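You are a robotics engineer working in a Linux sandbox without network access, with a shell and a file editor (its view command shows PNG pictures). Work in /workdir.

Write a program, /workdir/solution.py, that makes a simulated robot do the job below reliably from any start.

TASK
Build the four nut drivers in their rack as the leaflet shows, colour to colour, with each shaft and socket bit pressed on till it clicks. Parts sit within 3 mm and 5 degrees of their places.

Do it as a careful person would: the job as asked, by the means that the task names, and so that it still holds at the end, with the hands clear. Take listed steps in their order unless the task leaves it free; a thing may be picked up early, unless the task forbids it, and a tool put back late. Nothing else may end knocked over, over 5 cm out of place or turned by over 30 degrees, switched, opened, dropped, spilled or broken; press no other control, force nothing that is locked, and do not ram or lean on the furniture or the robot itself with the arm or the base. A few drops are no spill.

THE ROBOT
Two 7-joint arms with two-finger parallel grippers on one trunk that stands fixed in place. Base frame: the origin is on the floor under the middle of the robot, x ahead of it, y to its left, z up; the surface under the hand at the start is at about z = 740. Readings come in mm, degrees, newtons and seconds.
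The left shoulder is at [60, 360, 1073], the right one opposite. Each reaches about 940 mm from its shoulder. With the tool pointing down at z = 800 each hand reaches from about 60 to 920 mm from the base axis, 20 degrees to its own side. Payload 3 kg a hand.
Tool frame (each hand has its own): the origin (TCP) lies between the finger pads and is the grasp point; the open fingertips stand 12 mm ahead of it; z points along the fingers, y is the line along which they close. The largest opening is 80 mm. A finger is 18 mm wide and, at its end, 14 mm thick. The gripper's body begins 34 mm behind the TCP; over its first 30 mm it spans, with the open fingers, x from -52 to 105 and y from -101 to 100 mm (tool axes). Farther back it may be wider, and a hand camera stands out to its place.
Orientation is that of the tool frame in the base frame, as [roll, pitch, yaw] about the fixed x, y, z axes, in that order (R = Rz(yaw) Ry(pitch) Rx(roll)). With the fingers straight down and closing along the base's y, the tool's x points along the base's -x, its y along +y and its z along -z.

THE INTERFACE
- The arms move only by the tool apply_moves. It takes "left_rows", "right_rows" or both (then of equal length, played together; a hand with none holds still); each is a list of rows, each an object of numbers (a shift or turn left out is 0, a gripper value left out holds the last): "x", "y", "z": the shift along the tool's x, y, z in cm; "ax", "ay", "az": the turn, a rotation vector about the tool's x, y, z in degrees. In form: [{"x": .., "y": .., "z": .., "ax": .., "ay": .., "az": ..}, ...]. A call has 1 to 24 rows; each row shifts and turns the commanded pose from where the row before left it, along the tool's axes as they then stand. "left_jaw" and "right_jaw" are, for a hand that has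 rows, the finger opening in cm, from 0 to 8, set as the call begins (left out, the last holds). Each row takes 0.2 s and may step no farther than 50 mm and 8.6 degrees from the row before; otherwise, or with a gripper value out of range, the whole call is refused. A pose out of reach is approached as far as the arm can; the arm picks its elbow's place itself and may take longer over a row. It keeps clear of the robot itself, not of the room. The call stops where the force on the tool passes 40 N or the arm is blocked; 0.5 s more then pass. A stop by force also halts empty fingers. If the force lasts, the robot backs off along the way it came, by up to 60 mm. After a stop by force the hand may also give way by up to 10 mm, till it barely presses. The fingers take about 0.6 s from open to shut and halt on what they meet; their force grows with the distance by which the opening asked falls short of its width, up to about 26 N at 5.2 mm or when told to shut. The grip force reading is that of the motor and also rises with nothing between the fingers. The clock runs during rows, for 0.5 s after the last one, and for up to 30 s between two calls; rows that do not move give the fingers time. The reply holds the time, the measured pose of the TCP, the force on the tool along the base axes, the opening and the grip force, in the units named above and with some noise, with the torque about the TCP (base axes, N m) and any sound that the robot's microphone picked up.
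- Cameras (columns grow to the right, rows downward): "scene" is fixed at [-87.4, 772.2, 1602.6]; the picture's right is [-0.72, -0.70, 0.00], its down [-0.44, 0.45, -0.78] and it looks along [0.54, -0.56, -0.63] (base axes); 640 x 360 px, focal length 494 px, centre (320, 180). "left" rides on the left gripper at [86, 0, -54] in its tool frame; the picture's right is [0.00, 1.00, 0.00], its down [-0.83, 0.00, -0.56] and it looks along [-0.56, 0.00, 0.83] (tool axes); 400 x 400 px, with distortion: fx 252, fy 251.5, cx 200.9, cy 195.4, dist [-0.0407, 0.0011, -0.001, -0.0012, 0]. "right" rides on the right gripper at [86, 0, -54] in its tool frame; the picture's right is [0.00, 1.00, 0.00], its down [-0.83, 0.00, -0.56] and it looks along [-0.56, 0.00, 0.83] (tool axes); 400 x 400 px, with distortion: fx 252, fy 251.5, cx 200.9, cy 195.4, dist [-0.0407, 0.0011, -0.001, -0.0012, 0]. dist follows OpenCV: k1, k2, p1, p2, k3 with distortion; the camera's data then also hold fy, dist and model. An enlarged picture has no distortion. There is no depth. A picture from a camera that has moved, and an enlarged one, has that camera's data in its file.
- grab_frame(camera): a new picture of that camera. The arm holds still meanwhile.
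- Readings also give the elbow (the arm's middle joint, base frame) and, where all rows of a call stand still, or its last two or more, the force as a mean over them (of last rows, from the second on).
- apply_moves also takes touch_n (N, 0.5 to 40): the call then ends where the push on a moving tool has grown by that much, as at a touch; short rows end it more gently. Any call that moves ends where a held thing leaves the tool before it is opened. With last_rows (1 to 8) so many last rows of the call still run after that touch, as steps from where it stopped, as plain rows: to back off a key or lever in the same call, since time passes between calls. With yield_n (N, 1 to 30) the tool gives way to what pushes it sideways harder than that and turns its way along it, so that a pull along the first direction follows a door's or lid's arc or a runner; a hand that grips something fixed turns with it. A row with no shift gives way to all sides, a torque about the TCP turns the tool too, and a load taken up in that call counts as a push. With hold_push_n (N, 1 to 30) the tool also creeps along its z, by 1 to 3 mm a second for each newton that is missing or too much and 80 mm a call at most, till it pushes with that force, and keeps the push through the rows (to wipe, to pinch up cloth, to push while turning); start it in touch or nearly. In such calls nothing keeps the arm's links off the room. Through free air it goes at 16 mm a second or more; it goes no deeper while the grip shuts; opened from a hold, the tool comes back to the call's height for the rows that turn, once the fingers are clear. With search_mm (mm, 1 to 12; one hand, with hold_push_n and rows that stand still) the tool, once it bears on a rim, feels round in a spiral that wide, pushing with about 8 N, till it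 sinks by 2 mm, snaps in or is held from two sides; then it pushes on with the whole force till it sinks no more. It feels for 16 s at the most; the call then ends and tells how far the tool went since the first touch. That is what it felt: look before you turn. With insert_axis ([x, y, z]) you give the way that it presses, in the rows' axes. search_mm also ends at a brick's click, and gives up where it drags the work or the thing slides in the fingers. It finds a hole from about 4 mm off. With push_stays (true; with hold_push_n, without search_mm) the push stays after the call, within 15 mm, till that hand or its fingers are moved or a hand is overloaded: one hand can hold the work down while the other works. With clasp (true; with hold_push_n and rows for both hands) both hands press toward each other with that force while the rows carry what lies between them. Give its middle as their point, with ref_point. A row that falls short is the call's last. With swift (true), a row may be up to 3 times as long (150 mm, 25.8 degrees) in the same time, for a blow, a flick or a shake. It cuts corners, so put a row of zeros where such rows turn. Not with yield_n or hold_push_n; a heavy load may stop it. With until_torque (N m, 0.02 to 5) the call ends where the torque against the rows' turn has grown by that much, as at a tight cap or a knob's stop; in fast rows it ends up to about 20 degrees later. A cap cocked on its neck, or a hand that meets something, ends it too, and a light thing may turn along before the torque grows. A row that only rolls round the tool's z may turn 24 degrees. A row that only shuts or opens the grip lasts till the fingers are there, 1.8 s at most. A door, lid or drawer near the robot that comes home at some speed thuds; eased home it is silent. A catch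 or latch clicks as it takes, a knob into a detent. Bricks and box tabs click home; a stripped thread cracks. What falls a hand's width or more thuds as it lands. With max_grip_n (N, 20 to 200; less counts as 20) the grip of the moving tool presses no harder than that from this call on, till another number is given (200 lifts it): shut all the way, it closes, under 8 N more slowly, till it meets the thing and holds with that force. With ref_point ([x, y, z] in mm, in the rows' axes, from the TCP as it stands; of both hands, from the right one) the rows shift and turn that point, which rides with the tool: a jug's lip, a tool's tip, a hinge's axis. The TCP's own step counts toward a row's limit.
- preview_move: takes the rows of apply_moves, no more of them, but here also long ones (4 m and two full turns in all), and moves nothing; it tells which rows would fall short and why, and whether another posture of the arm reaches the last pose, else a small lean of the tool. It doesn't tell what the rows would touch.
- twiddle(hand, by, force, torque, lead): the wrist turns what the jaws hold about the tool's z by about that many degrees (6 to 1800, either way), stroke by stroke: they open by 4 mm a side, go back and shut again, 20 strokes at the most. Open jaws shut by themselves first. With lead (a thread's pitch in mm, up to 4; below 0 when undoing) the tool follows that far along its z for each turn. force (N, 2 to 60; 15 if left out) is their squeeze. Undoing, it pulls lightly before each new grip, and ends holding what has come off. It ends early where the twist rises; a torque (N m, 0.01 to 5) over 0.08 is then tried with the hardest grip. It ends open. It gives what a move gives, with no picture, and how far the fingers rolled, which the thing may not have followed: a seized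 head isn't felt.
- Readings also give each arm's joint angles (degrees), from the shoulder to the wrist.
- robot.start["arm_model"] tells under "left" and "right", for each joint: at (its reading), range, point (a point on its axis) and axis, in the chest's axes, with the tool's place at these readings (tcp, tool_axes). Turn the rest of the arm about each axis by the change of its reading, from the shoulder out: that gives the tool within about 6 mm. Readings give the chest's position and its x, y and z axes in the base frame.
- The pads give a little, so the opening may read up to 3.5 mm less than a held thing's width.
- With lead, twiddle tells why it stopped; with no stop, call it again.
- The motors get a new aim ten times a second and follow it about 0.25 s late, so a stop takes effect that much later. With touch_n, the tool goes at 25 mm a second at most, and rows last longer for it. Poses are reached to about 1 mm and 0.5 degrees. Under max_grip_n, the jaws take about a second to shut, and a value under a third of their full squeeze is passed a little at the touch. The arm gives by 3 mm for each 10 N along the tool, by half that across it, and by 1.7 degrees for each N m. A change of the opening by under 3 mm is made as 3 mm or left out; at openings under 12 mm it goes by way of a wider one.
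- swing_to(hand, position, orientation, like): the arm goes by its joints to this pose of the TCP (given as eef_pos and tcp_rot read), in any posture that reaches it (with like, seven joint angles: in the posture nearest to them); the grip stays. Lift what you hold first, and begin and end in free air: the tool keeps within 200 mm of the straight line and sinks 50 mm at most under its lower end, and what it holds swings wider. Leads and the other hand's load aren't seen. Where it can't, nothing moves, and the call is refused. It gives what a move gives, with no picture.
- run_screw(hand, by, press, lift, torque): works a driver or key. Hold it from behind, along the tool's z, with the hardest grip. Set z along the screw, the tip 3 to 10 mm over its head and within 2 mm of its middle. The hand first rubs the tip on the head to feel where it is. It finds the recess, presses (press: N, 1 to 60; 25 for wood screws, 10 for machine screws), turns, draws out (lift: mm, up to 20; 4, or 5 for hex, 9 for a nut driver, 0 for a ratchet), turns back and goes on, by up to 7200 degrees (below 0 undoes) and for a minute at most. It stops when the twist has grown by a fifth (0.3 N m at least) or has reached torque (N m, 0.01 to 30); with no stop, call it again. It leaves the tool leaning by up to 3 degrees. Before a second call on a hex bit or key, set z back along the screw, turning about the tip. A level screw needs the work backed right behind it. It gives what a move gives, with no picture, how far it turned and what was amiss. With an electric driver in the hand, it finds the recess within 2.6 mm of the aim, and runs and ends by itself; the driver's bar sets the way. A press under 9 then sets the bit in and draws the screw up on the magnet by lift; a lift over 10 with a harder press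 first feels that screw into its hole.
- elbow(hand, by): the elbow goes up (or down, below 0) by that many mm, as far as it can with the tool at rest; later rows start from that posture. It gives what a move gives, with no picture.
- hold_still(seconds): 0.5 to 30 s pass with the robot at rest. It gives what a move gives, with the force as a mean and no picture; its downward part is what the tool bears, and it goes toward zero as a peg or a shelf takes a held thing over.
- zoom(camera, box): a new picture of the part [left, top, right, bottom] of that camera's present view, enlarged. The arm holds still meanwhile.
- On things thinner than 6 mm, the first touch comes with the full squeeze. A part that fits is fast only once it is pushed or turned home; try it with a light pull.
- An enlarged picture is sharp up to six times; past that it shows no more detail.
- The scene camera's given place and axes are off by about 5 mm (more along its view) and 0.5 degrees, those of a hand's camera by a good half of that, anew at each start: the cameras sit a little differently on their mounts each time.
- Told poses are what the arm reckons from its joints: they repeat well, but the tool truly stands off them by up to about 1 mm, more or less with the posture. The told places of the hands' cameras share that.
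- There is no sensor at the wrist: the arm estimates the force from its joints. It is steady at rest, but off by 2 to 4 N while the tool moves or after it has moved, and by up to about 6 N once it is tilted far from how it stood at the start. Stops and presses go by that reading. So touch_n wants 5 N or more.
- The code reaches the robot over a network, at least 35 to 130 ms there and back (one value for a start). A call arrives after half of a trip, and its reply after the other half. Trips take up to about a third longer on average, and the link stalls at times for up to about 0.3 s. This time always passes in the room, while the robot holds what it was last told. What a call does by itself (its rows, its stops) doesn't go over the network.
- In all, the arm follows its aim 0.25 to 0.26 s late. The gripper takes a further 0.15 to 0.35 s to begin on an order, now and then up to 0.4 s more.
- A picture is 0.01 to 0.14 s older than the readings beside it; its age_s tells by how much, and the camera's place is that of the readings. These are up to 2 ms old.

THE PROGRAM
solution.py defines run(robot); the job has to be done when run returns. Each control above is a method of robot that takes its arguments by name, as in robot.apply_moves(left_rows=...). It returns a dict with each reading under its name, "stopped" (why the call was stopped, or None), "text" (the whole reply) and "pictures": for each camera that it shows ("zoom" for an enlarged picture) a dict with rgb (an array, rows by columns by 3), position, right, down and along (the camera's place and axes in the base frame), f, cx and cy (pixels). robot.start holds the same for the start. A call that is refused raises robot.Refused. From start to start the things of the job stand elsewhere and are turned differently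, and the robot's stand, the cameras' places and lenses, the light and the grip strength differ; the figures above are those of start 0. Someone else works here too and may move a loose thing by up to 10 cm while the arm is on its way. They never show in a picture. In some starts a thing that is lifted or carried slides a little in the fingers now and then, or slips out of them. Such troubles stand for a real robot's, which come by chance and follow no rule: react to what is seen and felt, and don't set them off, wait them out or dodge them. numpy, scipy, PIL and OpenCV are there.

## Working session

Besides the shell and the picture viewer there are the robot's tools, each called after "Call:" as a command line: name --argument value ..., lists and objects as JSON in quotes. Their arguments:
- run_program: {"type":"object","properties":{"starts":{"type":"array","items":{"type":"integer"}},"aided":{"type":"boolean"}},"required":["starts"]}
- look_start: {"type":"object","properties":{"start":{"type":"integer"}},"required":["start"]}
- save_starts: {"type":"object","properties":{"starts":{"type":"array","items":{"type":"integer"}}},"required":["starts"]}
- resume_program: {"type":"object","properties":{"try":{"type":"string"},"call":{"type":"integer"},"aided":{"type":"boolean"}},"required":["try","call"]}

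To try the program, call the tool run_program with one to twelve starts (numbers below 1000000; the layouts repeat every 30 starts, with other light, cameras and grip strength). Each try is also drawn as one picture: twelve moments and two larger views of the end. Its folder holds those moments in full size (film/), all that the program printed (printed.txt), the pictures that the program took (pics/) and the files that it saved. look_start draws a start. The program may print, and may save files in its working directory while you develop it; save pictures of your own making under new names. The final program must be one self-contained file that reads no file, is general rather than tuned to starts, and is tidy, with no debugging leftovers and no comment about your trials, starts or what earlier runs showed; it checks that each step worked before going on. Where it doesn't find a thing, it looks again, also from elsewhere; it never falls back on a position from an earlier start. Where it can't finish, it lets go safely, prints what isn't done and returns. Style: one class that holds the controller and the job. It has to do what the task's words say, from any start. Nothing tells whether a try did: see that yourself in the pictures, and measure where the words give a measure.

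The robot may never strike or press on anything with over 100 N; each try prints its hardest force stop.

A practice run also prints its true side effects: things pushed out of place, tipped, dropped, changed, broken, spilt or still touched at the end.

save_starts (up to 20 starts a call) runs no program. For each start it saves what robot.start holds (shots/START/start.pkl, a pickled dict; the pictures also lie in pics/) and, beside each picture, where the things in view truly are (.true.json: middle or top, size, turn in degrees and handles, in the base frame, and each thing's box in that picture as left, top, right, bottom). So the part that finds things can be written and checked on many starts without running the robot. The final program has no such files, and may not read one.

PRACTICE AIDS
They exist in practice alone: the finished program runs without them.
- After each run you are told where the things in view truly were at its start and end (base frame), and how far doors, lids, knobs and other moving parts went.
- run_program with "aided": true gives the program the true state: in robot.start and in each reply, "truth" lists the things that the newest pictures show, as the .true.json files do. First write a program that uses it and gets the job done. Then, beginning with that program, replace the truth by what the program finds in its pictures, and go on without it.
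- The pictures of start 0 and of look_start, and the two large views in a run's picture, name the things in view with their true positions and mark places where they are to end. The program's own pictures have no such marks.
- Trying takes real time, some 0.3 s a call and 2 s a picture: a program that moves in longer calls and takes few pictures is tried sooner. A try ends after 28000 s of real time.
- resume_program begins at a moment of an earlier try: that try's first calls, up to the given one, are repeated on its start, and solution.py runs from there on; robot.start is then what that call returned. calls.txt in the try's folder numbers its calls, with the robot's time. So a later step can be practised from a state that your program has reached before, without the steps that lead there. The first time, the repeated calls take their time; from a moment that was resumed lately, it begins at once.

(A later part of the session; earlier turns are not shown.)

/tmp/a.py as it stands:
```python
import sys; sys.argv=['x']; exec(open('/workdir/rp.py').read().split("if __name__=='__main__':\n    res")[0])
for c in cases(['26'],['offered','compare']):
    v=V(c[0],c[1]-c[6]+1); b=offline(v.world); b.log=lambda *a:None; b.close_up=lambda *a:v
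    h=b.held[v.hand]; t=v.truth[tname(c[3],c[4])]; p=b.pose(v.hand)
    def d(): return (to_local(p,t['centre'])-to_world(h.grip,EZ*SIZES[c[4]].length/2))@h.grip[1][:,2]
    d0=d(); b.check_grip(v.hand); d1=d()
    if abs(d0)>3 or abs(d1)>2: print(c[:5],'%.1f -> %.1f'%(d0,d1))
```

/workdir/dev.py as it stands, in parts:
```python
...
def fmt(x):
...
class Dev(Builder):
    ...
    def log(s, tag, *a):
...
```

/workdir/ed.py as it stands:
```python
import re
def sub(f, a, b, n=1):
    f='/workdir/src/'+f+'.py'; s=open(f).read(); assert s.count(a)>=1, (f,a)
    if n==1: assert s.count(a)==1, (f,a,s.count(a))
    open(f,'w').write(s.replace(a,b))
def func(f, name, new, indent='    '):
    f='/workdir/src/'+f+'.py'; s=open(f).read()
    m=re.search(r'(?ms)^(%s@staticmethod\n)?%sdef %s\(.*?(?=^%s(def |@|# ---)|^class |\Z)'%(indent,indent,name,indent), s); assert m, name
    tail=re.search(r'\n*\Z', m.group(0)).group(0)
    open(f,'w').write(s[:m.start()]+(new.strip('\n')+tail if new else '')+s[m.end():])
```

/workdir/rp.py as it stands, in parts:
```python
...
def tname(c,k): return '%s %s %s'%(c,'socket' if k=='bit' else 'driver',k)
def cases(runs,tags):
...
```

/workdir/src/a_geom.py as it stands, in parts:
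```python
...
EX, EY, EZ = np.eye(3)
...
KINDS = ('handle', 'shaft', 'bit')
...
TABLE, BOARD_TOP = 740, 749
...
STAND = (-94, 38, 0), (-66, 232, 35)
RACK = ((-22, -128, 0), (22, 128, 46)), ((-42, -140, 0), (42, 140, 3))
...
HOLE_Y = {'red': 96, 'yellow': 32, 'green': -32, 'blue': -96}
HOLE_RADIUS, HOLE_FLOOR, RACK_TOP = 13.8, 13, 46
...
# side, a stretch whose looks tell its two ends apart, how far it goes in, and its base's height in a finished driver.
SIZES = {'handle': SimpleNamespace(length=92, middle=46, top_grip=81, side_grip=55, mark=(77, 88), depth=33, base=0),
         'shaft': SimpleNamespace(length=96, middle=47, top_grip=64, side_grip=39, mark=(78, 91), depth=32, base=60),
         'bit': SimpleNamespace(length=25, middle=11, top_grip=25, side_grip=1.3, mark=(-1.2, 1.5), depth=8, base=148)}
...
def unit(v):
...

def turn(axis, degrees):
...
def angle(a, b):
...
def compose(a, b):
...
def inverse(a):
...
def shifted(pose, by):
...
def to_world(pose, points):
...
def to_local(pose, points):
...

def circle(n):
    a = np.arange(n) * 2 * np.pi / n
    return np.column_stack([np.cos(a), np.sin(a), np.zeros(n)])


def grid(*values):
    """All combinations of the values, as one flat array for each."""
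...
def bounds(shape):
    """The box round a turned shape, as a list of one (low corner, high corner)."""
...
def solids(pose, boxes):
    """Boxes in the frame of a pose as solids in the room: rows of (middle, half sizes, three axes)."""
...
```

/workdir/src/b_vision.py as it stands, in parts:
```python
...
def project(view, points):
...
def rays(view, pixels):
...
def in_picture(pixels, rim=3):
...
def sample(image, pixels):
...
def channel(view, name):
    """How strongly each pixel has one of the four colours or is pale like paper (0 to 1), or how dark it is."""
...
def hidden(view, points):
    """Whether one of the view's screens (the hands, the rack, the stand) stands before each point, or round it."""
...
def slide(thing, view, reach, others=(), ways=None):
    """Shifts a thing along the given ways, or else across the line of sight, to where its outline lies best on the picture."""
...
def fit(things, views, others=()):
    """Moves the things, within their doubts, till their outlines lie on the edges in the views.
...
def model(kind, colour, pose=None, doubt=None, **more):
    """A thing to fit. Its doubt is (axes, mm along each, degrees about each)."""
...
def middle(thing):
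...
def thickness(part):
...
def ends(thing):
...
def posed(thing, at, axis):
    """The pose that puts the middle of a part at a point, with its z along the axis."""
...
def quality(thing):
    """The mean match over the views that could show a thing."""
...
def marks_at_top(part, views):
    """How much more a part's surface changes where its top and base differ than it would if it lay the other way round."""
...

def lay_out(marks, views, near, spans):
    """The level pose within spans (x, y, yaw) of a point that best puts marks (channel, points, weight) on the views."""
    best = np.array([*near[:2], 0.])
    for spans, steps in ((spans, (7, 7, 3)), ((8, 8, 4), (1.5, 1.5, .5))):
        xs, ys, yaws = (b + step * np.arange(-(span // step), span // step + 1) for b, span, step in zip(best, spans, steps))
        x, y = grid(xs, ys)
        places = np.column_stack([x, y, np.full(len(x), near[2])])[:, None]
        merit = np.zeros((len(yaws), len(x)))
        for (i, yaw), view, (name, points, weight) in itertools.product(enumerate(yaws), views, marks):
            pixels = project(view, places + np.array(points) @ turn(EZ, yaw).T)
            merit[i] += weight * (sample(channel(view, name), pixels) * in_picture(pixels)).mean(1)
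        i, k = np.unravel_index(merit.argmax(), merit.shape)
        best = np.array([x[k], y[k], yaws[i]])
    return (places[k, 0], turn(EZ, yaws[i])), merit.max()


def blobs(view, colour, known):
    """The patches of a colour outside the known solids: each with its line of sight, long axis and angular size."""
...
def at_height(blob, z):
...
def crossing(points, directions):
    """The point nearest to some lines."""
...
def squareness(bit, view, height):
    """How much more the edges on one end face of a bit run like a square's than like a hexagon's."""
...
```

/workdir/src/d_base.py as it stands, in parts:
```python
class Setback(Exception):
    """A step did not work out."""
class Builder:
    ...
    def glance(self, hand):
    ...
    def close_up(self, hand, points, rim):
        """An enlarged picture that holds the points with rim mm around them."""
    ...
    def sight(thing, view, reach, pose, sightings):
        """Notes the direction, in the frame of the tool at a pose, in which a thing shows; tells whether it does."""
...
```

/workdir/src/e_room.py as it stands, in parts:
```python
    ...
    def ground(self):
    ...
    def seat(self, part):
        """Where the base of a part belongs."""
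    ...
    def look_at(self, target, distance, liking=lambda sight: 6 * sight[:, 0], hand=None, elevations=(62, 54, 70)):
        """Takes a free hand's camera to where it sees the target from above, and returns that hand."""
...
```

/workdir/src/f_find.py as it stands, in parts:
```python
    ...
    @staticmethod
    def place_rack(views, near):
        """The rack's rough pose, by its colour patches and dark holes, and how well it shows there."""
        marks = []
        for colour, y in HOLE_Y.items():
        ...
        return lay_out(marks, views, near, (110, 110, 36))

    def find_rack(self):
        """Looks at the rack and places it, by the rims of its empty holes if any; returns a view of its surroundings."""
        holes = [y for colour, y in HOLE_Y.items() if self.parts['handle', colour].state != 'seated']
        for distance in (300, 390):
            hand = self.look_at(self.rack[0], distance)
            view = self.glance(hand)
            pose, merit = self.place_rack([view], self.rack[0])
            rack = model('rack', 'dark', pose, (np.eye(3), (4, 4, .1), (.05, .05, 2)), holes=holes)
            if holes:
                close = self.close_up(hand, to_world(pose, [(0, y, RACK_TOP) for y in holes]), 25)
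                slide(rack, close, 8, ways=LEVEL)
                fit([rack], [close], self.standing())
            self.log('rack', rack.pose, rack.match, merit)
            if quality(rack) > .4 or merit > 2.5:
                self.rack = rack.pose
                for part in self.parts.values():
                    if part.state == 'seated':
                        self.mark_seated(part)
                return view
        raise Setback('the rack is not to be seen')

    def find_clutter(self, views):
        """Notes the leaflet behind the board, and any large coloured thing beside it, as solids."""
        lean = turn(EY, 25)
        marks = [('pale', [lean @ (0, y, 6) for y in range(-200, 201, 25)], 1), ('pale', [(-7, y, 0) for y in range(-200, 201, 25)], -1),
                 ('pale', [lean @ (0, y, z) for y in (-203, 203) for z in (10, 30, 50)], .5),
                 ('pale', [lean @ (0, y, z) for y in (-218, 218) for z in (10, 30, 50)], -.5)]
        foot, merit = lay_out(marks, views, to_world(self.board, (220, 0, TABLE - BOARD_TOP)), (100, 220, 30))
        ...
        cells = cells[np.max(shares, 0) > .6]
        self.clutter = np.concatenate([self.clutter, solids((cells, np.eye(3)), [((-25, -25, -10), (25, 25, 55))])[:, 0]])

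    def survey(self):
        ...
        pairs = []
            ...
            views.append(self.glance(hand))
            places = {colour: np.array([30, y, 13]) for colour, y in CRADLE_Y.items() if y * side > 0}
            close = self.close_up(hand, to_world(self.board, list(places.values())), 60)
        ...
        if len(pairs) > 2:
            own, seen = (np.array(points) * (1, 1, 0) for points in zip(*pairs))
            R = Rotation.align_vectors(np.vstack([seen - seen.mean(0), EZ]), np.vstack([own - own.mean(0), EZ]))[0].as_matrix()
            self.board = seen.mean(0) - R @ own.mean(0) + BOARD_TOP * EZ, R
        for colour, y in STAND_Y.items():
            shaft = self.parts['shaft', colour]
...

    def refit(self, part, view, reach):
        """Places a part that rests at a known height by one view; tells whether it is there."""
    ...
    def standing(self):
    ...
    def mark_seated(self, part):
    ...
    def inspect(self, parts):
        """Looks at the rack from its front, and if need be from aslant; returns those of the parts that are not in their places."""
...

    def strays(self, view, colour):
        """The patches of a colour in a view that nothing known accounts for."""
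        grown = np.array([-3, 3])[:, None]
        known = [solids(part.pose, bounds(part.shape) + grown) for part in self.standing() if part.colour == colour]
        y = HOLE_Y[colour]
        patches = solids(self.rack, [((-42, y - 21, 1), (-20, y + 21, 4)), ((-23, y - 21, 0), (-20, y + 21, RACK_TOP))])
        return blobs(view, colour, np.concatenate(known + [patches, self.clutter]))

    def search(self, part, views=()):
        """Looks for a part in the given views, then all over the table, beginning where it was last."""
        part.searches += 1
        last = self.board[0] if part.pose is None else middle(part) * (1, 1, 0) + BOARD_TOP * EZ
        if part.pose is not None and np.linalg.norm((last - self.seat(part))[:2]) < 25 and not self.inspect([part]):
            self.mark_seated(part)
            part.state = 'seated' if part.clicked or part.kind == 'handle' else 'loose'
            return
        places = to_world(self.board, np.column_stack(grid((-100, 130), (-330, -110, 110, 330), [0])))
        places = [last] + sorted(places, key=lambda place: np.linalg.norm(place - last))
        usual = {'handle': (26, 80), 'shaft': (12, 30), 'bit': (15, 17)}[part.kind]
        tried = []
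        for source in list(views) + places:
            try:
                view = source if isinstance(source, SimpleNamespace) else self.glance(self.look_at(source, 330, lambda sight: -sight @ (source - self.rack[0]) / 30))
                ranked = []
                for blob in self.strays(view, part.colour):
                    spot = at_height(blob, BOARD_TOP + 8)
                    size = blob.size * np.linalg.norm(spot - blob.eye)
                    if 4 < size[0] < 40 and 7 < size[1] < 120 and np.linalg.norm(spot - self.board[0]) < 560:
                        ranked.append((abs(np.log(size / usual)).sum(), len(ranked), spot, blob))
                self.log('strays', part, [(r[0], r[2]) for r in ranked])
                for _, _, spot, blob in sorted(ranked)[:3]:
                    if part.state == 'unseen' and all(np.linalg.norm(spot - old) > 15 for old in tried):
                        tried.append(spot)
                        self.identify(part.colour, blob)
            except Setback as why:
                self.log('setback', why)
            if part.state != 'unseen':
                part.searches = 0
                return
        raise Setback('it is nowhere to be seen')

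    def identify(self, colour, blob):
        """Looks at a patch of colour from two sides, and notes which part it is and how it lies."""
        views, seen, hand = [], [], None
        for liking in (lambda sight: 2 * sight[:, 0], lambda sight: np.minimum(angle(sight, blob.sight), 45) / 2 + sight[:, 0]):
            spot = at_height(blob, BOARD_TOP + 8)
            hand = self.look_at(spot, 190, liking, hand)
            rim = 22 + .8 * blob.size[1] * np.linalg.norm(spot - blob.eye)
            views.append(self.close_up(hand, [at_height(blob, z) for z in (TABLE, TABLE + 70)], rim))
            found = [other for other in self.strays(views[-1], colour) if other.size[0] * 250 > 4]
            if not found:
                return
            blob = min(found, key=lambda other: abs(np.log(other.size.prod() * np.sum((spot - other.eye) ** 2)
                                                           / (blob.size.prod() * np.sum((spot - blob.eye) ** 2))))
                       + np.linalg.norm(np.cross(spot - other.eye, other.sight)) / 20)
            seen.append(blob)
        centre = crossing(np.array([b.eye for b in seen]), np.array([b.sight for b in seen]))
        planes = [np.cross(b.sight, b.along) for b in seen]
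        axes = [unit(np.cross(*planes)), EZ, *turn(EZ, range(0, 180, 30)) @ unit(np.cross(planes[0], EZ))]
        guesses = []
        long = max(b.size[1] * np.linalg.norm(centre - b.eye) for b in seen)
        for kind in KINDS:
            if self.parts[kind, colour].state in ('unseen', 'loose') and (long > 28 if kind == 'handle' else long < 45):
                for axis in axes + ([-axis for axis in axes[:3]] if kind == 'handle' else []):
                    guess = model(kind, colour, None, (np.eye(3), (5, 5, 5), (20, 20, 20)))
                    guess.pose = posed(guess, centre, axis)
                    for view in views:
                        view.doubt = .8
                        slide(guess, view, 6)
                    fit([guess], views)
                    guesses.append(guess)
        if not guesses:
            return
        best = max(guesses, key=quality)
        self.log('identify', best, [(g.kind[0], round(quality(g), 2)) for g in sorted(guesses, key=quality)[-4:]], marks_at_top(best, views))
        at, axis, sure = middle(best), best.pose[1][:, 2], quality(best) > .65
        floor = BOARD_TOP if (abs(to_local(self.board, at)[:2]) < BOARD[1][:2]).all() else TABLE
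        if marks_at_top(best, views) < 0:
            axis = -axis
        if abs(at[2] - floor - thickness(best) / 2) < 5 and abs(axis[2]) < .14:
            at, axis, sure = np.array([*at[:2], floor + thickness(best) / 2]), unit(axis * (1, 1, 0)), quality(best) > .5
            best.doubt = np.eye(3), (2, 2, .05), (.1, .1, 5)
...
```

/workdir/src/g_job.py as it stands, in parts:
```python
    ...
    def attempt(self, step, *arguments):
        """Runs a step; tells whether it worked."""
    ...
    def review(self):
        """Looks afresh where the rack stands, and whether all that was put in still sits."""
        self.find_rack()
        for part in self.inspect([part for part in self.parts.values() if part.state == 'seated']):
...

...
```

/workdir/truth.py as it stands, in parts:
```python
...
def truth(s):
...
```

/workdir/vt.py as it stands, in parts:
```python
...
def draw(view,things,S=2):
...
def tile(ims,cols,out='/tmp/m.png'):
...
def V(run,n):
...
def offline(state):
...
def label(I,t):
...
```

```bash
cd /workdir && export OMP_NUM_THREADS=1 && cat > /tmp/e.py <<'E'
from ed import *
func('g_job','check_grip','''
    def check_grip(self, hand):
        """Looks how far a held part has slid along its own axis; returns the view."""
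        pose, hold = self.pose(hand), self.held[hand]
        part = hold.part
        part.pose = compose(pose, hold.grip)
        view, axis, merits = self.close_up(hand, ends(part), 22), part.pose[1][:, 2], {}
        for by in (-4, 0, 4) if part.kind == 'bit' else range(-24, 13, 6):
            guess = model(part.kind, part.colour, shifted(part.pose, by * axis), (pose[1], (1.5, .4, 1.5), (.3, 1, .3)))
            slide(guess, view, 3, self.standing(), axis)
            fit([guess], [view], self.standing())
            merits[quality(guess) + .08 * (by == 0)] = (middle(guess) - middle(part)) @ axis if by else 0
        self.log('slid', part, merits[max(merits)], max(merits))
        part.pose = shifted(part.pose, merits[max(merits)] * axis)
        hold.grip = compose(inverse(pose), part.pose)
        return view
''')
E
PYTHONPATH=. python /tmp/e.py; time python /tmp/a.py
```

```text
('26.0', 68, 'offered', 'yellow', 'bit') 0.5 -> 3.5
('26.0', 78, 'offered', 'green', 'bit') -0.7 -> 2.1
('26.0', 84, 'offered', 'red', 'bit') -0.2 -> 3.0
('26.11', 68, 'offered', 'red', 'handle') -4.5 -> -4.5
('26.11', 202, 'compare', 'blue', 'bit') -2.7 -> -2.7
('26.16', 34, 'offered', 'yellow', 'handle') -8.5 -> 9.9
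('26.16', 36, 'compare', 'yellow', 'handle') -10.5 -> -10.5
('26.16', 38, 'compare', 'yellow', 'handle') -8.7 -> 1.4
('26.16', 40, 'compare', 'yellow', 'handle') -9.5 -> 0.6
('26.16', 42, 'compare', 'yellow', 'handle') -8.3 -> 1.3
('26.16', 44, 'compare', 'yellow', 'handle') -8.9 -> 0.9
('26.16', 46, 'compare', 'yellow', 'handle') -8.8 -> 1.0
('26.16', 75, 'compare', 'yellow', 'handle') -17.4 -> 1.2
('26.16', 77, 'compare', 'yellow', 'handle') -20.0 -> 1.6
('26.16', 79, 'compare', 'yellow', 'handle') -20.7 -> 0.5
('26.16', 119, 'offered', 'green', 'bit') 2.0 -> 2.0
('26.16', 137, 'offered', 'blue', 'bit') 2.4 -> 2.4
('26.26', 39, 'offered', 'green', 'handle') -2.5 -> -2.5
('26.26', 116, 'compare', 'blue', 'bit') -2.7 -> -2.7
('26.3', 50, 'compare', 'yellow', 'shaft') -7.8 -> 2.2
('26.3', 68, 'compare', 'yellow', 'bit') -2.7 -> -2.7
('26.3', 99, 'offered', 'red', 'bit') -2.4 -> -2.4
('26.3', 101, 'compare', 'red', 'bit') -3.0 -> -3.0
('26.3', 103, 'compare', 'red', 'bit') 3.2 -> 3.2
('26.7', 42, 'offered', 'red', 'handle') -2.8 -> -2.8
('26.7', 54, 'compare', 'yellow', 'shaft') -18.6 -> 3.2
('26.7', 58, 'compare', 'green', 'shaft') -0.0 -> 2.2
('26.7', 111, 'compare', 'blue', 'bit') -2.1 -> -2.1
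real	0m28.573s
user	0m28.375s
sys	0m0.192s
```

```bash
cd /workdir && export OMP_NUM_THREADS=1 && cat > /tmp/a.py <<'E'
import sys; sys.argv[0]='vt.py'; exec(open('/workdir/vt.py').read().split("if __name__=='__main__'")[0])
ims=[]
v=V('26.3',76); r=v.world['rack']; print(r[0], v.truth['driver rack']['centre'])
y,x=np.meshgrid(np.arange(20,120,.125),np.arange(-50,-10,.125)); I=sample(v.rgb,project(v,to_world(r,np.stack([x,y,0*x+3],-1))))[...,::-1].astype(np.uint8).copy()
y,z=np.meshgrid(np.arange(20,120,.125),np.arange(0,50,.125)); J=sample(v.rgb,project(v,to_world(r,np.stack([0*z-22,y,z],-1))))[...,::-1].astype(np.uint8).copy()
for K in (I,J):
    for k in range(0,K.shape[0],40): cv2.line(K,(0,k),(20,k),(255,255,255))
    for k in range(0,K.shape[1],80): cv2.line(K,(k,0),(k,20),(255,255,255))
cv2.imwrite('/tmp/m.png',np.vstack([I,J]))
E
python /tmp/a.py
```

```text
[545.52 -70.6  748.99] [545.0, -70.0, 772.0]
```

View /tmp/m.png

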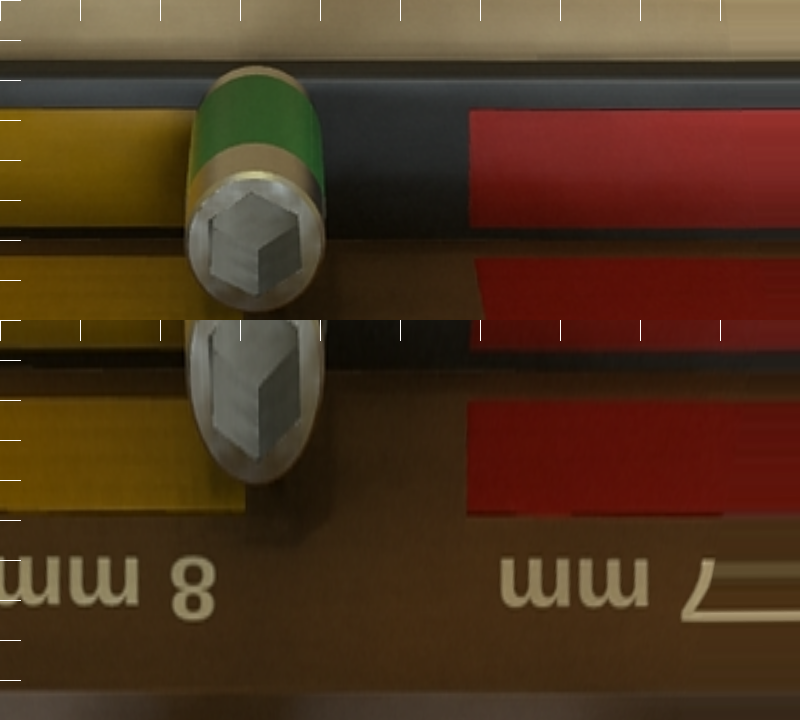

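```bash
cd /workdir && export OMP_NUM_THREADS=1 && cat > /tmp/e.py <<'E'
from ed import *
# ---- geometry
sub('a_geom','''def circle(n):''','''def aligned(pairs):
    """The pose on the board's top that best takes the first point of each pair to the second."""
    own, seen = (np.array(points) * (1, 1, 0) for points in zip(*pairs))
    R = Rotation.align_vectors(np.vstack([seen - seen.mean(0), EZ]), np.vstack([own - own.mean(0), EZ]))[0].as_matrix()
    return seen.mean(0) - R @ own.mean(0) + BOARD_TOP * EZ, R


def circle(n):''')
sub('g_job',"for by in (-4, 0, 4) if part.kind == 'bit' else range(-24, 13, 6):","for by in (-6, 0, 6) if part.kind == 'bit' else range(-24, 13, 6):")
# ---- finding
func('f_find','place_rack','''
    @staticmethod
    def place_rack(views, near):
        """The rack's rough pose, by its colour patches and dark holes, and how well it shows there."""
        marks = []
        for colour, y in HOLE_Y.items():
            marks += [(colour, [(x, y + dy, z) for x, z in ((-32, 3), (-26, 3), (-21, 15)) for dy in (-13, 0, 13)], 1),
                      (colour, [(-29, y - 26, 3), (-29, y + 26, 3), (-44, y, 3), (-21, y, 34)], -1),
                      ('dark', [(0, y, RACK_TOP)], .3), ('dark', [(0, y + dy, RACK_TOP) for dy in (-22, 22)], -.3)]
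        return lay_out(marks, views, near, (110, 110, 36))
''')
func('f_find','find_rack','''
    def find_rack(self):
        """Looks at the rack and places it, by the handles in it and its empty holes; returns a view of its surroundings."""
        for distance in (300, 390):
            hand, before = self.look_at(self.rack[0], distance), self.rack
            view = self.glance(hand)
            pose, merit = self.place_rack([view], self.rack[0])
            self.move_rack(pose)
            close, pairs = self.close_up(hand, to_world(pose, [(0, y, z) for y in (-96, 96) for z in (46, 105)]), 25), []
            for colour, y in HOLE_Y.items():
                thing = model('rack', 'dark', pose, holes=[y], pivot=np.array([0, y, RACK_TOP]))
                if self.parts['handle', colour].state == 'seated':
                    thing = self.parts['handle', colour]
                if self.refit(thing, close, 10):
                    pairs.append((y * EY, middle(thing)))
            self.move_rack(aligned(pairs) if len(pairs) > 1 else pose if merit > 2.5 else before)
            self.log('rack', self.rack, pose, len(pairs), merit)
            if len(pairs) > 1 or merit > 2.5:
                return view
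        raise Setback('the rack is not to be seen')

    def move_rack(self, pose):
        self.rack = pose
        for part in self.parts.values():
            if part.state == 'seated':
                self.mark_seated(part)
''')
sub('f_find','''            own, seen = (np.array(points) * (1, 1, 0) for points in zip(*pairs))
            R = Rotation.align_vectors(np.vstack([seen - seen.mean(0), EZ]), np.vstack([own - own.mean(0), EZ]))[0].as_matrix()
            self.board = seen.mean(0) - R @ own.mean(0) + BOARD_TOP * EZ, R
''','''            self.board = aligned(pairs)
''')
sub('f_find',"[((-25, -25, -10), (25, 25, 55))]","[((-25, -25, -10), (25, 25, 90))]")
func('f_find','strays','''
    def strays(self, view, colour):
        """The patches of a colour in a view that nothing known accounts for."""
        grown, y = np.array([-3, 3])[:, None], HOLE_Y[colour]
        known = [solids(part.pose, bounds(part.shape) + grown) for part in self.standing() if part.colour == colour]
        patches = solids(self.rack, [((-39, y - 20, 2), (-20, y + 20, 4)), ((-22, y - 20, 3), (-20, y + 20, 27))])
        return blobs(view, colour, np.concatenate(known + [patches, self.clutter]))

    def floor(self, point):
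        """The height of what a thing at a point would rest on."""
        fixed = np.concatenate([self.ground(), solids(self.board, [STAND]), solids(self.rack, RACK)])
        over = (abs(np.einsum('nij,nj->ni', fixed[:, 2:4], point - fixed[:, 0])) < fixed[:, 1, :2]).all(1)
        tops = fixed[over, 0, 2] + fixed[over, 1, 2]
        return tops[tops < point[2]].max(initial=TABLE)

    def on_seat(self, part):
        return np.linalg.norm((part.pose[0] - self.seat(part))[:2]) < 5 and part.pose[1][2, 2] > .98
''')
func('f_find','search','''
    def search(self, part, views=()):
        """Looks for a part in the given views, round where it was last, then all over the table; each time from other sides."""
        last = self.board[0] if part.pose is None else middle(part) * (1, 1, 0) + BOARD_TOP * EZ
        if part.pose is not None and np.linalg.norm((last - self.seat(part))[:2]) < 30 and not self.inspect([part]):
            self.mark_seated(part)
            part.state = 'seated' if part.clicked or part.kind == 'handle' else 'loose'
            return
        places = to_world(self.board, np.column_stack(grid((-100, 130), (-110, 110, -330, 330, -560, 560), [0])))
        places = [(last, 0), (last, 80), (last, -80)] + [(place, 0) for place in sorted(places, key=lambda place: np.linalg.norm(place - last))]
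        part.searches += 1
        tried = []
        for view in views:
            if part.state == 'unseen':
                self.follow_up(part, view, tried)
        for place, aside in places:
            inward = turn(EZ, aside + (0, 0, 50, -50)[part.searches]) @ unit((self.rack[0] - place) * (1, .3, 0))
            if part.state == 'unseen':
                self.attempt(lambda: self.follow_up(part, self.glance(self.look_at(place, 300, lambda sight: 12 * sight @ inward)), tried))
        if part.state == 'unseen':
            raise Setback('it is nowhere to be seen')
        part.searches = 0

    def follow_up(self, part, view, tried):
        """Takes a closer look at the patches in a view that may be a part, unless their spots were tried twice already."""
        usual, ranked = {'handle': (26, 70), 'shaft': (12, 28), 'bit': (13, 16)}[part.kind], []
        for blob in self.strays(view, part.colour):
            spot = at_height(blob, BOARD_TOP + 8)
            size = blob.size * np.linalg.norm(spot - blob.eye)
            if .2 * usual[0] < size[0] < 2.2 * usual[0] and .3 * usual[1] < size[1] < 2.2 * usual[1] and np.linalg.norm(spot - self.board[0]) < 700:
                ranked.append((abs(np.log(size / usual)).sum(), spot, blob))
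        self.log('strays', part, [r[:2] for r in ranked])
        for _, spot, blob in sorted(ranked, key=lambda entry: entry[0])[:3]:
            if part.state == 'unseen' and sum(np.linalg.norm(spot - old) < 20 for old in tried) < 2:
                tried.append(spot)
                self.attempt(self.identify, part.colour, blob)
''')
func('f_find','identify','''
    def identify(self, colour, blob):
        """Looks at a patch of colour from two or three sides, till it is clear which part it is and how it lies."""
        views, seen, sights, hand = [], [], [], None
        spot, ends_of_sight = at_height(blob, BOARD_TOP + 8), [at_height(blob, z) for z in (TABLE, TABLE + 70)]
        size = blob.size * np.linalg.norm(spot - blob.eye)

        def liking(sight):
            """First from where the patch was seen, then from other sides."""
            return np.min([np.minimum(angle(sight, old), 45) / 2 for old in sights], 0) + sight[:, 0] if sights else 6 * sight @ blob.sight

        def unlikeness(other):
            return (abs(np.log(other.size.prod() * np.sum((spot - other.eye) ** 2) / size.prod()))
                    + np.linalg.norm(np.cross(spot - other.eye, other.sight)) / 20)

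        for _ in range(3):
            hand = self.look_at(spot, 190, liking, hand, (55, 47, 63))
            view = self.close_up(hand, ends_of_sight, 24 + .8 * size[1])
            sights.append(unit(spot - view.eye))
            found = [other for other in self.strays(view, colour) if other.size[0] * np.linalg.norm(spot - view.eye) > 2.5]
            if found:
                views.append(view)
                seen.append(min(found, key=unlikeness))
                ends_of_sight = [at_height(seen[-1], z) for z in (TABLE, TABLE + 70)]
                spot = at_height(seen[-1], BOARD_TOP + 8)
            if not seen or len(seen) > 1 and found and self.recognise(colour, views, seen):
                return

    def recognise(self, colour, views, seen):
        """Notes which part a patch seen in several views is, and how it lies; tells whether that is clear."""
        centre = crossing(np.array([b.eye for b in seen]), np.array([b.sight for b in seen]))
        planes = [np.cross(b.sight, b.along) for b in seen]
        axes = [unit(np.cross(*planes[-2:])), EZ, *turn(EZ, range(0, 180, 30)) @ unit(np.cross(planes[-1], EZ))]
        long = max(b.size[1] * np.linalg.norm(centre - b.eye) for b in seen)
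        guesses = []
        for kind in KINDS:
            if self.parts[kind, colour].state in ('unseen', 'loose') and (long > 24 if kind == 'handle' else long < 45):
                for axis in axes + [-axis for axis in axes[:3] if kind == 'handle']:
                    guess = model(kind, colour, None, (np.eye(3), (5, 5, 5), (20, 20, 20)))
                    guess.pose = posed(guess, centre, axis)
                    others = [other for other in self.standing() if other is not self.parts[kind, colour]]
                    for view in views:
                        view.doubt = .8
                        slide(guess, view, 8, others)
                    fit([guess], views, others)
                    guesses.append(guess)
        if not guesses:
            return False
        best = max(guesses, key=quality)
        self.log('identify', best, [(g.kind[0], round(quality(g), 2)) for g in sorted(guesses, key=quality)[-4:]], marks_at_top(best, views))
        part, at, axis, enough = self.parts[best.kind, colour], middle(best), best.pose[1][:, 2], .6
        floor, size = self.floor(at), SIZES[best.kind]
        if best.kind != 'handle' and marks_at_top(best, views) < 0:
            axis = -axis
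        if abs(at[2] - floor - thickness(best) / 2) < 4.5 and abs(axis[2]) < .14:
            at, axis, enough = np.array([*at[:2], floor + thickness(best) / 2]), unit(axis * (1, 1, 0)), .5
            best.doubt = np.eye(3), (2, 2, .05), (.1, .1, 5)
        elif abs(at[2] - floor - size.length / 2) < 9 and abs(axis[2]) > .97:
            if best.kind == 'bit':
                best.pose = np.array([*at[:2], floor]), np.eye(3)
                axis = -EZ * np.sign(sum(squareness(best, view, 25) for view in views))
            at, axis = np.array([*at[:2], floor + (size.middle if axis[2] > 0 else size.length - size.middle)]), EZ * np.sign(axis[2])
            best.doubt, enough = (np.eye(3), (2, 2, .05), (.1, .1, .1)), .4
        best.pose = posed(best, at, axis)
        fit([best], views, [other for other in self.standing() if other is not part])
        self.log('found' if quality(best) > enough else 'unclear', best)
        if quality(best) > enough:
            part.pose, part.state = posed(part, middle(best), best.pose[1][:, 2]), 'loose'
            if self.on_seat(part) and (part.clicked or part.kind == 'handle'):
                self.mark_seated(part)
        return quality(best) > enough
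''')
sub('a_geom',"length=92, middle=46,","length=92, middle=41,")
sub('f_find',"places = {colour: np.array([30, y, 13])","places = {colour: np.array([25, y, 13])")
E
PYTHONPATH=. python /tmp/e.py; cat > rp2.py <<'E'
import sys; A2=sys.argv[1:]; sys.argv=['x']; exec(open('/workdir/rp.py').read().split("if __name__=='__main__':\n    res")[0])
def ident(key,ns,colour,verbose=True):
    views=[V(key,n) for n in ns]; b=offline(views[-1].world); rec=[]
    for (k,c),p in b.parts.items():
        q=model(k,c); p.shape=q.shape; p.pivot=q.pivot
    b.log=lambda t,*a: rec.append((t,copy.deepcopy(a))); seen=[]
    for v in views:
        f=b.strays(v,colour)
        if not f: return print(key,ns,'no blob')
        seen.append(max(f,key=lambda o:o.size.prod()*np.exp(-angle(o.sight,v.axes[2]*0+rays(v,[200,200]))/4)))
    ok=b.recognise(colour,views,seen)
    if not rec: return print(key,ns,'no guess')
    g=rec[-1][1][0]; t=views[-1].truth.get(tname(colour,g.kind),{'centre':np.zeros(3),'tilt':-1})
    print(key,ns,rec[-1][0],colour,g.kind,'ax',g.pose[1][:,2],'tilt',t['tilt'],'q %.2f'%quality(g),'err',ends(g).mean(0)-t['centre'],fmt(rec[0][1][1]),'%.2f'%rec[0][1][2])
    return g,views
if __name__=='__main__' and A2:
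    for c in cases(A2[0].split(','),['identify']):
        if len(A2)<2 or c[4]==A2[1] : ident(c[0],list(range(c[1]-c[6]+1,c[1]+1)),c[3])
E
python rp2.py 26 handle
```

```text
26.11 [22, 23] unclear yellow handle ax [-0.    0.08 -1.  ] tilt 90 q 0.17 err [ 219.21 -579.15  -48.3 ] [[h 0.10] [h 0.12] [h 0.13] [h 0.17]] -0.80
26.11 [24, 25] unclear yellow handle ax [-0.08 -0.02 -1.  ] tilt 90 q 0.22 err [ 253.86 -587.45  -38.36] [[h 0.06] [h 0.08] [h 0.16] [h 0.21]] 0.00
26.11 [55, 56] found green handle ax [ 1.    0.04 -0.  ] tilt 90 q 0.77 err [1.65 0.49 0.  ] [[h 0.59] [h 0.59] [h 0.76] [h 0.76]] -0.01
26.11 [59, 60] found green handle ax [ 1.    0.05 -0.  ] tilt 90 q 0.77 err [0.15 0.5  0.  ] [[h 0.58] [h 0.58] [h 0.76] [h 0.76]] -0.01
26.11 [63, 64] found green handle ax [ 1.    0.05 -0.  ] tilt 90 q 0.76 err [0.04 0.22 0.  ] [[h 0.58] [h 0.58] [h 0.76] [h 0.76]] -0.00
26.11 [76, 77] found blue handle ax [ 0. -0.  1.] tilt 0 q 0.78 err [ 0.25  1.52 -0.  ] [[h 0.46] [h 0.46] [h 0.76] [h 0.76]] -0.02
26.11 [79, 80] found blue handle ax [-0. -0.  1.] tilt 0 q 0.70 err [ 0.82  1.99 -0.  ] [[h 0.43] [h 0.49] [h 0.69] [h 0.74]] 0.16
26.16 [30, 31] found yellow handle ax [-1.    0.04 -0.  ] tilt 90 q 0.75 err [-10.41  -0.16   0.  ] [[h 0.71] [h 0.75] [h 0.76] [h 0.77]] 0.00
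26.16 [85, 86] found yellow handle ax [ 0.16 -0.99 -0.  ] tilt 90 q 0.77 err [-1.12 -0.29 -0.  ] [[h 0.59] [h 0.61] [h 0.78] [h 0.78]] -0.19
26.26 [31, 32] found yellow handle ax [ 1. -0. -0.] tilt 90 q 0.87 err [-2.05  0.31 -0.01] [[h 0.58] [h 0.59] [h 0.88] [h 0.88]] -0.25
26.26 [35, 36] found yellow handle ax [ 1. -0.  0.] tilt 90 q 0.87 err [-1.79 -0.45 -0.01] [[h 0.59] [h 0.60] [h 0.88] [h 0.89]] -0.23
26.26 [57, 58] found yellow handle ax [ 1. -0. -0.] tilt 90 q 0.88 err [-1.77 -0.41 -0.01] [[h 0.59] [h 0.62] [h 0.89] [h 0.89]] -0.24
26.26 [61, 62] found yellow handle ax [ 1. -0.  0.] tilt 90 q 0.86 err [-1.8  -0.12 -0.01] [[h 0.60] [h 0.60] [h 0.88] [h 0.88]] -0.23
26.26 [65, 66] found yellow handle ax [ 1. -0.  0.] tilt 90 q 0.87 err [-1.64 -0.33 -0.01] [[h 0.59] [h 0.60] [h 0.87] [h 0.89]] -0.22
26.7 [38, 39] found red handle ax [-0. -1. -0.] tilt 90 q 0.79 err [ 0.92 -0.67 -0.01] [[h 0.59] [h 0.60] [h 0.83] [h 0.83]] -0.18
```

```bash
cd /workdir && export OMP_NUM_THREADS=1 && cat > /tmp/a.py <<'E'
import sys; sys.argv=['x']; exec(open('/workdir/rp2.py').read())
ims=[]
for key,ns,col in (('26.16',[30,31],'yellow'),):
    g,views=ident(key,ns,col)
    for s in (1,-1):
        h=model('handle',col,None,(np.eye(3),(5,5,5),(20,20,20))); h.pose=posed(h,middle(g),s*g.pose[1][:,2]); fit([h],views); print(h.match)
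        for v in views: ims.append(label(draw(v,[h],4)[300:1100,400:1200],'%s'%np.round(h.match,2)))
tile(ims,2)
E
python /tmp/a.py
```

```text
26.16 [30, 31] found yellow handle ax [-1.    0.04 -0.  ] tilt 90 q 0.75 err [-10.41  -0.16   0.  ] [[h 0.71] [h 0.75] [h 0.76] [h 0.77]] 0.00
[0.7998526216026015, 0.7427081706374206]
[0.8263427945800821, 0.6953671534773592]
```

View /tmp/m.png

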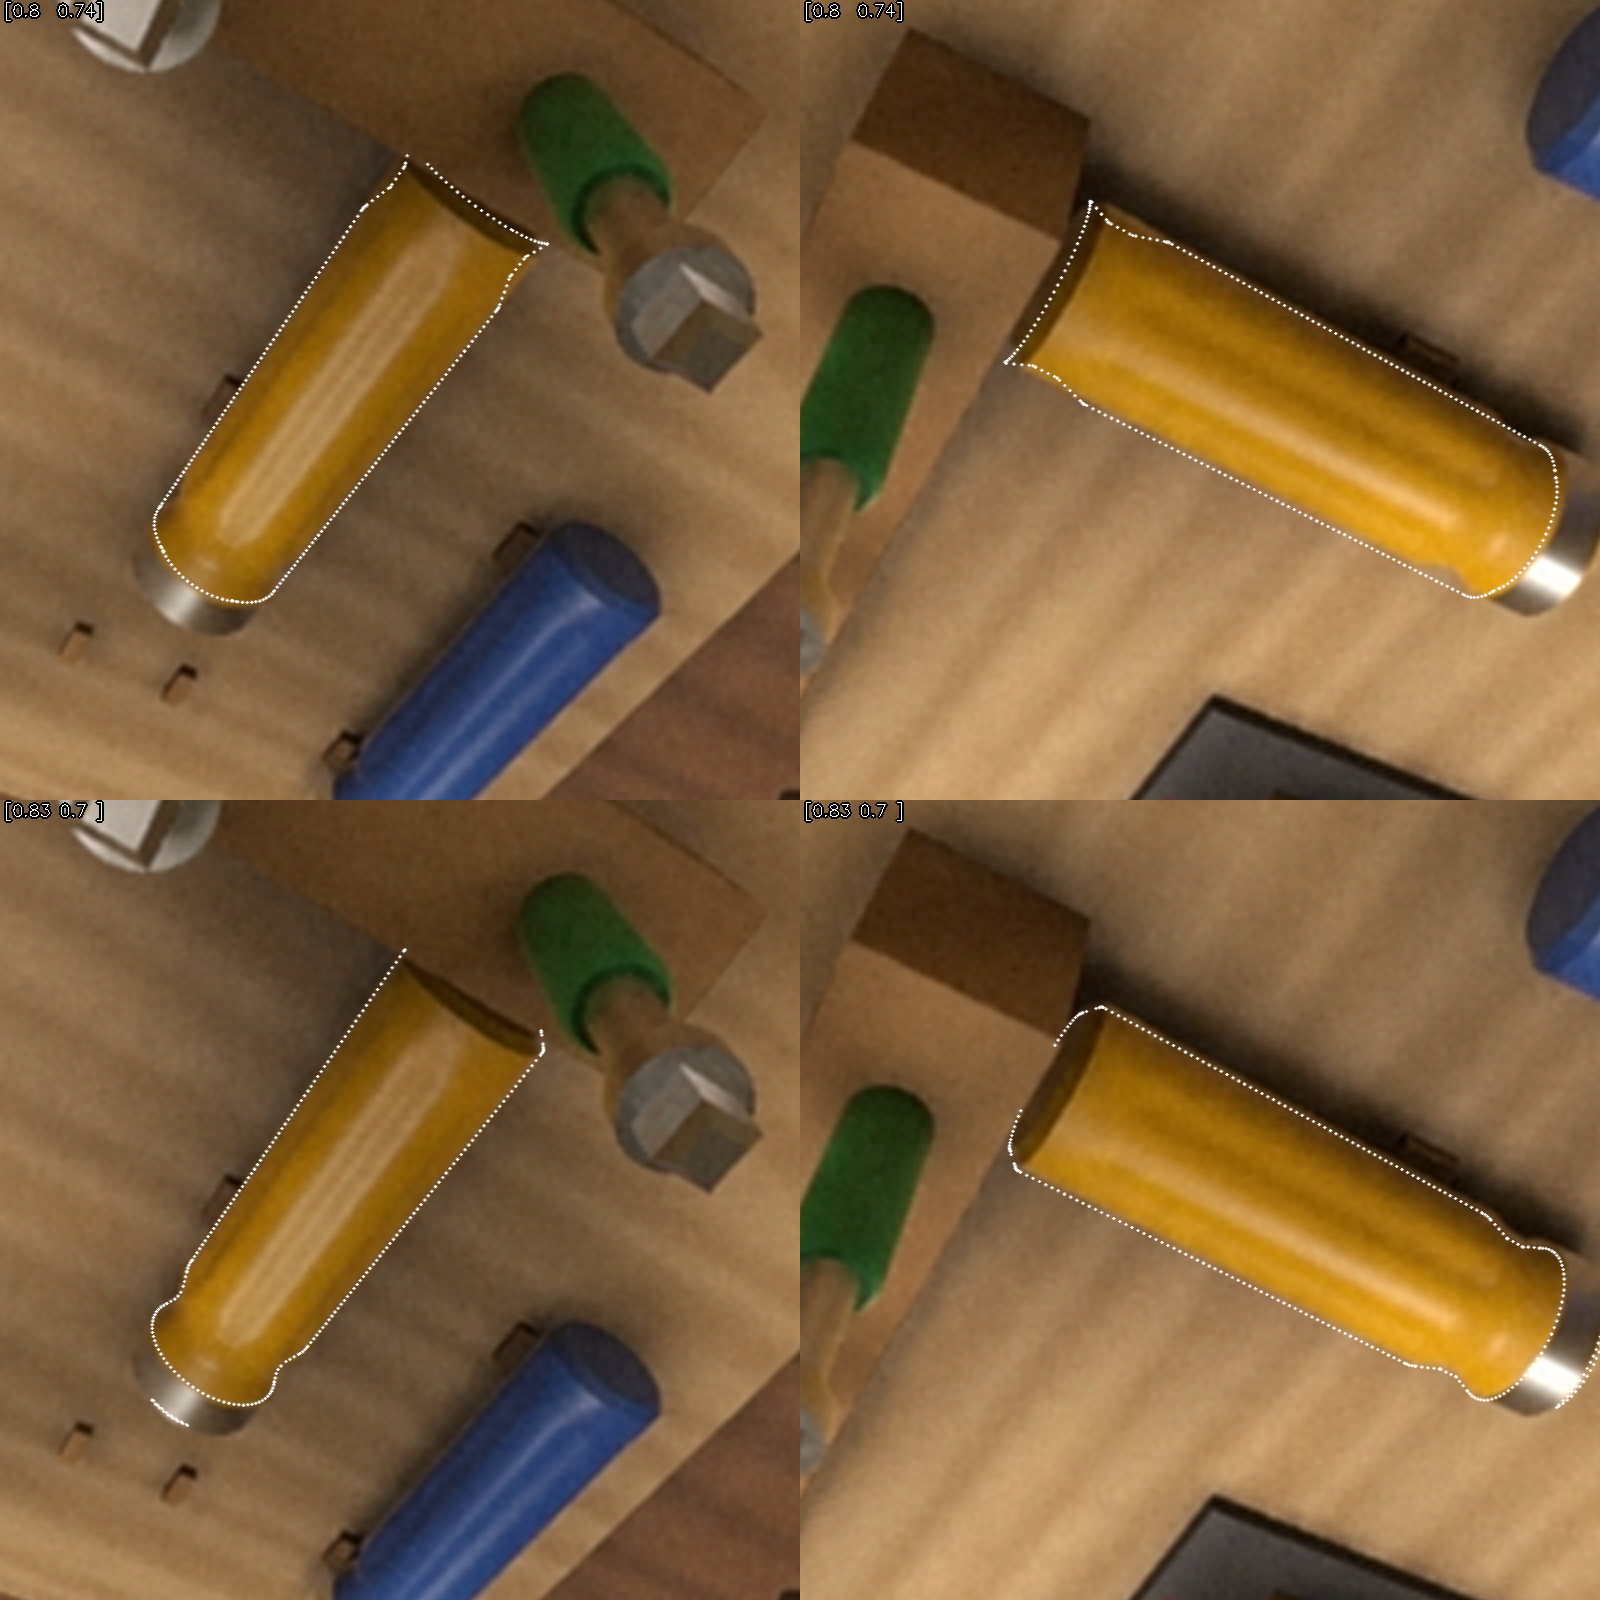

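```bash
cd /workdir && export OMP_NUM_THREADS=1 && cat > /tmp/e.py <<'E'
from ed import *
sub('b_vision','''def lay_out(''','''def neck_at_top(handle, views):
    """By how many mm a handle's colour is narrower where its neck should be than it is as near the other end."""
    heights, radii = (values.reshape(2, -1, 1) for values in grid((74, 75, 76, 77, 78, 8, 7, 6, 5, 4), np.arange(-15.75, 16, .5)))
    widths = []
    for view in views:
        points = to_world(handle.pose, heights * EZ + radii * unit(np.cross(EZ, to_local(handle.pose, view.eye))))
        pixels = project(view, points)
        shown = (in_picture(pixels) & ~hidden(view, points.reshape(-1, 3)).reshape(2, -1)).all(0)
        values = sample(channel(view, handle.colour), pixels)
        full = np.minimum(1, values / (np.percentile(values, 70, axis=1, keepdims=True) * .6 + .01))
        widths.append(32 * (full * shown).mean(1))
    return np.diff(np.mean(widths, 0))[0]


def lay_out(''')
E
PYTHONPATH=. python /tmp/e.py; cat > /tmp/a.py <<'E'
import sys; sys.argv=['x']; exec(open('/workdir/rp2.py').read())
for c in cases(['26'],['identify']):
    if c[4]=='handle':
        g,views=ident(c[0],list(range(c[1]-c[6]+1,c[1]+1)),c[3])
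        out=[]
        for s in (1,-1):
            h=model('handle',c[3],None,(np.eye(3),(5,5,5),(20,20,20))); h.pose=posed(h,middle(g),s*g.pose[1][:,2]); fit([h],views); out+=[quality(h)]+[neck_at_top(h,[v]) for v in views]
        print('      ',np.round(out,2))
E
python /tmp/a.py | cut -c1-110
```

```text
26.11 [22, 23] unclear yellow handle ax [-0.    0.08 -1.  ] tilt 90 q 0.17 err [ 219.21 -579.15  -48.3 ] [[h 0
       [  0.17  -1.35  32.     0.13   0.94 -32.  ]
26.11 [24, 25] unclear yellow handle ax [-0.08 -0.02 -1.  ] tilt 90 q 0.22 err [ 253.86 -587.45  -38.36] [[h 0
       [ 0.22  0.61 -0.95  0.15 -0.33  0.99]
26.11 [55, 56] found green handle ax [ 1.    0.04 -0.  ] tilt 90 q 0.77 err [1.65 0.49 0.  ] [[h 0.59] [h 0.59
       [ 0.79  1.21  1.8   0.52 -1.27 -1.81]
26.11 [59, 60] found green handle ax [ 1.    0.05 -0.  ] tilt 90 q 0.77 err [0.15 0.5  0.  ] [[h 0.58] [h 0.58
       [ 0.74  1.92  1.72  0.54 -1.87 -1.76]
26.11 [63, 64] found green handle ax [ 1.    0.05 -0.  ] tilt 90 q 0.76 err [0.04 0.22 0.  ] [[h 0.58] [h 0.58
       [ 0.73  1.93  1.62  0.53 -1.83 -1.67]
26.11 [76, 77] found blue handle ax [ 0. -0.  1.] tilt 0 q 0.78 err [ 0.25  1.52 -0.  ] [[h 0.46] [h 0.46] [h 
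       [  0.77   0.     7.97   0.62   0.   -10.53]
26.11 [79, 80] found blue handle ax [-0. -0.  1.] tilt 0 q 0.70 err [ 0.82  1.99 -0.  ] [[h 0.43] [h 0.49] [h 
       [  0.74  13.56  10.79   0.51 -13.23 -11.24]
26.16 [30, 31] found yellow handle ax [-1.    0.04 -0.  ] tilt 90 q 0.75 err [-10.41  -0.16   0.  ] [[h 0.71] 
       [ 0.77 -2.3  -1.29  0.76  2.29  1.07]
26.16 [85, 86] found yellow handle ax [ 0.16 -0.99 -0.  ] tilt 90 q 0.77 err [-1.12 -0.29 -0.  ] [[h 0.59] [h 
       [ 0.78  0.12  3.08  0.6  -0.19 -3.16]
26.26 [31, 32] found yellow handle ax [ 1. -0. -0.] tilt 90 q 0.87 err [-2.05  0.31 -0.01] [[h 0.58] [h 0.59] 
       [ 0.89  1.84  2.97  0.6  -2.02 -2.81]
26.26 [35, 36] found yellow handle ax [ 1. -0.  0.] tilt 90 q 0.87 err [-1.79 -0.45 -0.01] [[h 0.59] [h 0.60] 
       [ 0.89  1.63  2.94  0.6  -1.81 -3.03]
26.26 [57, 58] found yellow handle ax [ 1. -0. -0.] tilt 90 q 0.88 err [-1.77 -0.41 -0.01] [[h 0.59] [h 0.62] 
       [ 0.89  1.14  2.83  0.6  -1.41 -3.05]
26.26 [61, 62] found yellow handle ax [ 1. -0.  0.] tilt 90 q 0.86 err [-1.8  -0.12 -0.01] [[h 0.60] [h 0.60] 
       [ 0.88  1.15  2.71  0.59 -1.34 -2.76]
26.26 [65, 66] found yellow handle ax [ 1. -0.  0.] tilt 90 q 0.87 err [-1.64 -0.33 -0.01] [[h 0.59] [h 0.60] 
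       [ 0.89  1.27  2.6   0.6  -1.62 -2.76]
26.7 [38, 39] found red handle ax [-0. -1. -0.] tilt 90 q 0.79 err [ 0.92 -0.67 -0.01] [[h 0.59] [h 0.60] [h 0
       [ 0.83  2.89  0.77  0.61 -2.81 -0.88]
```

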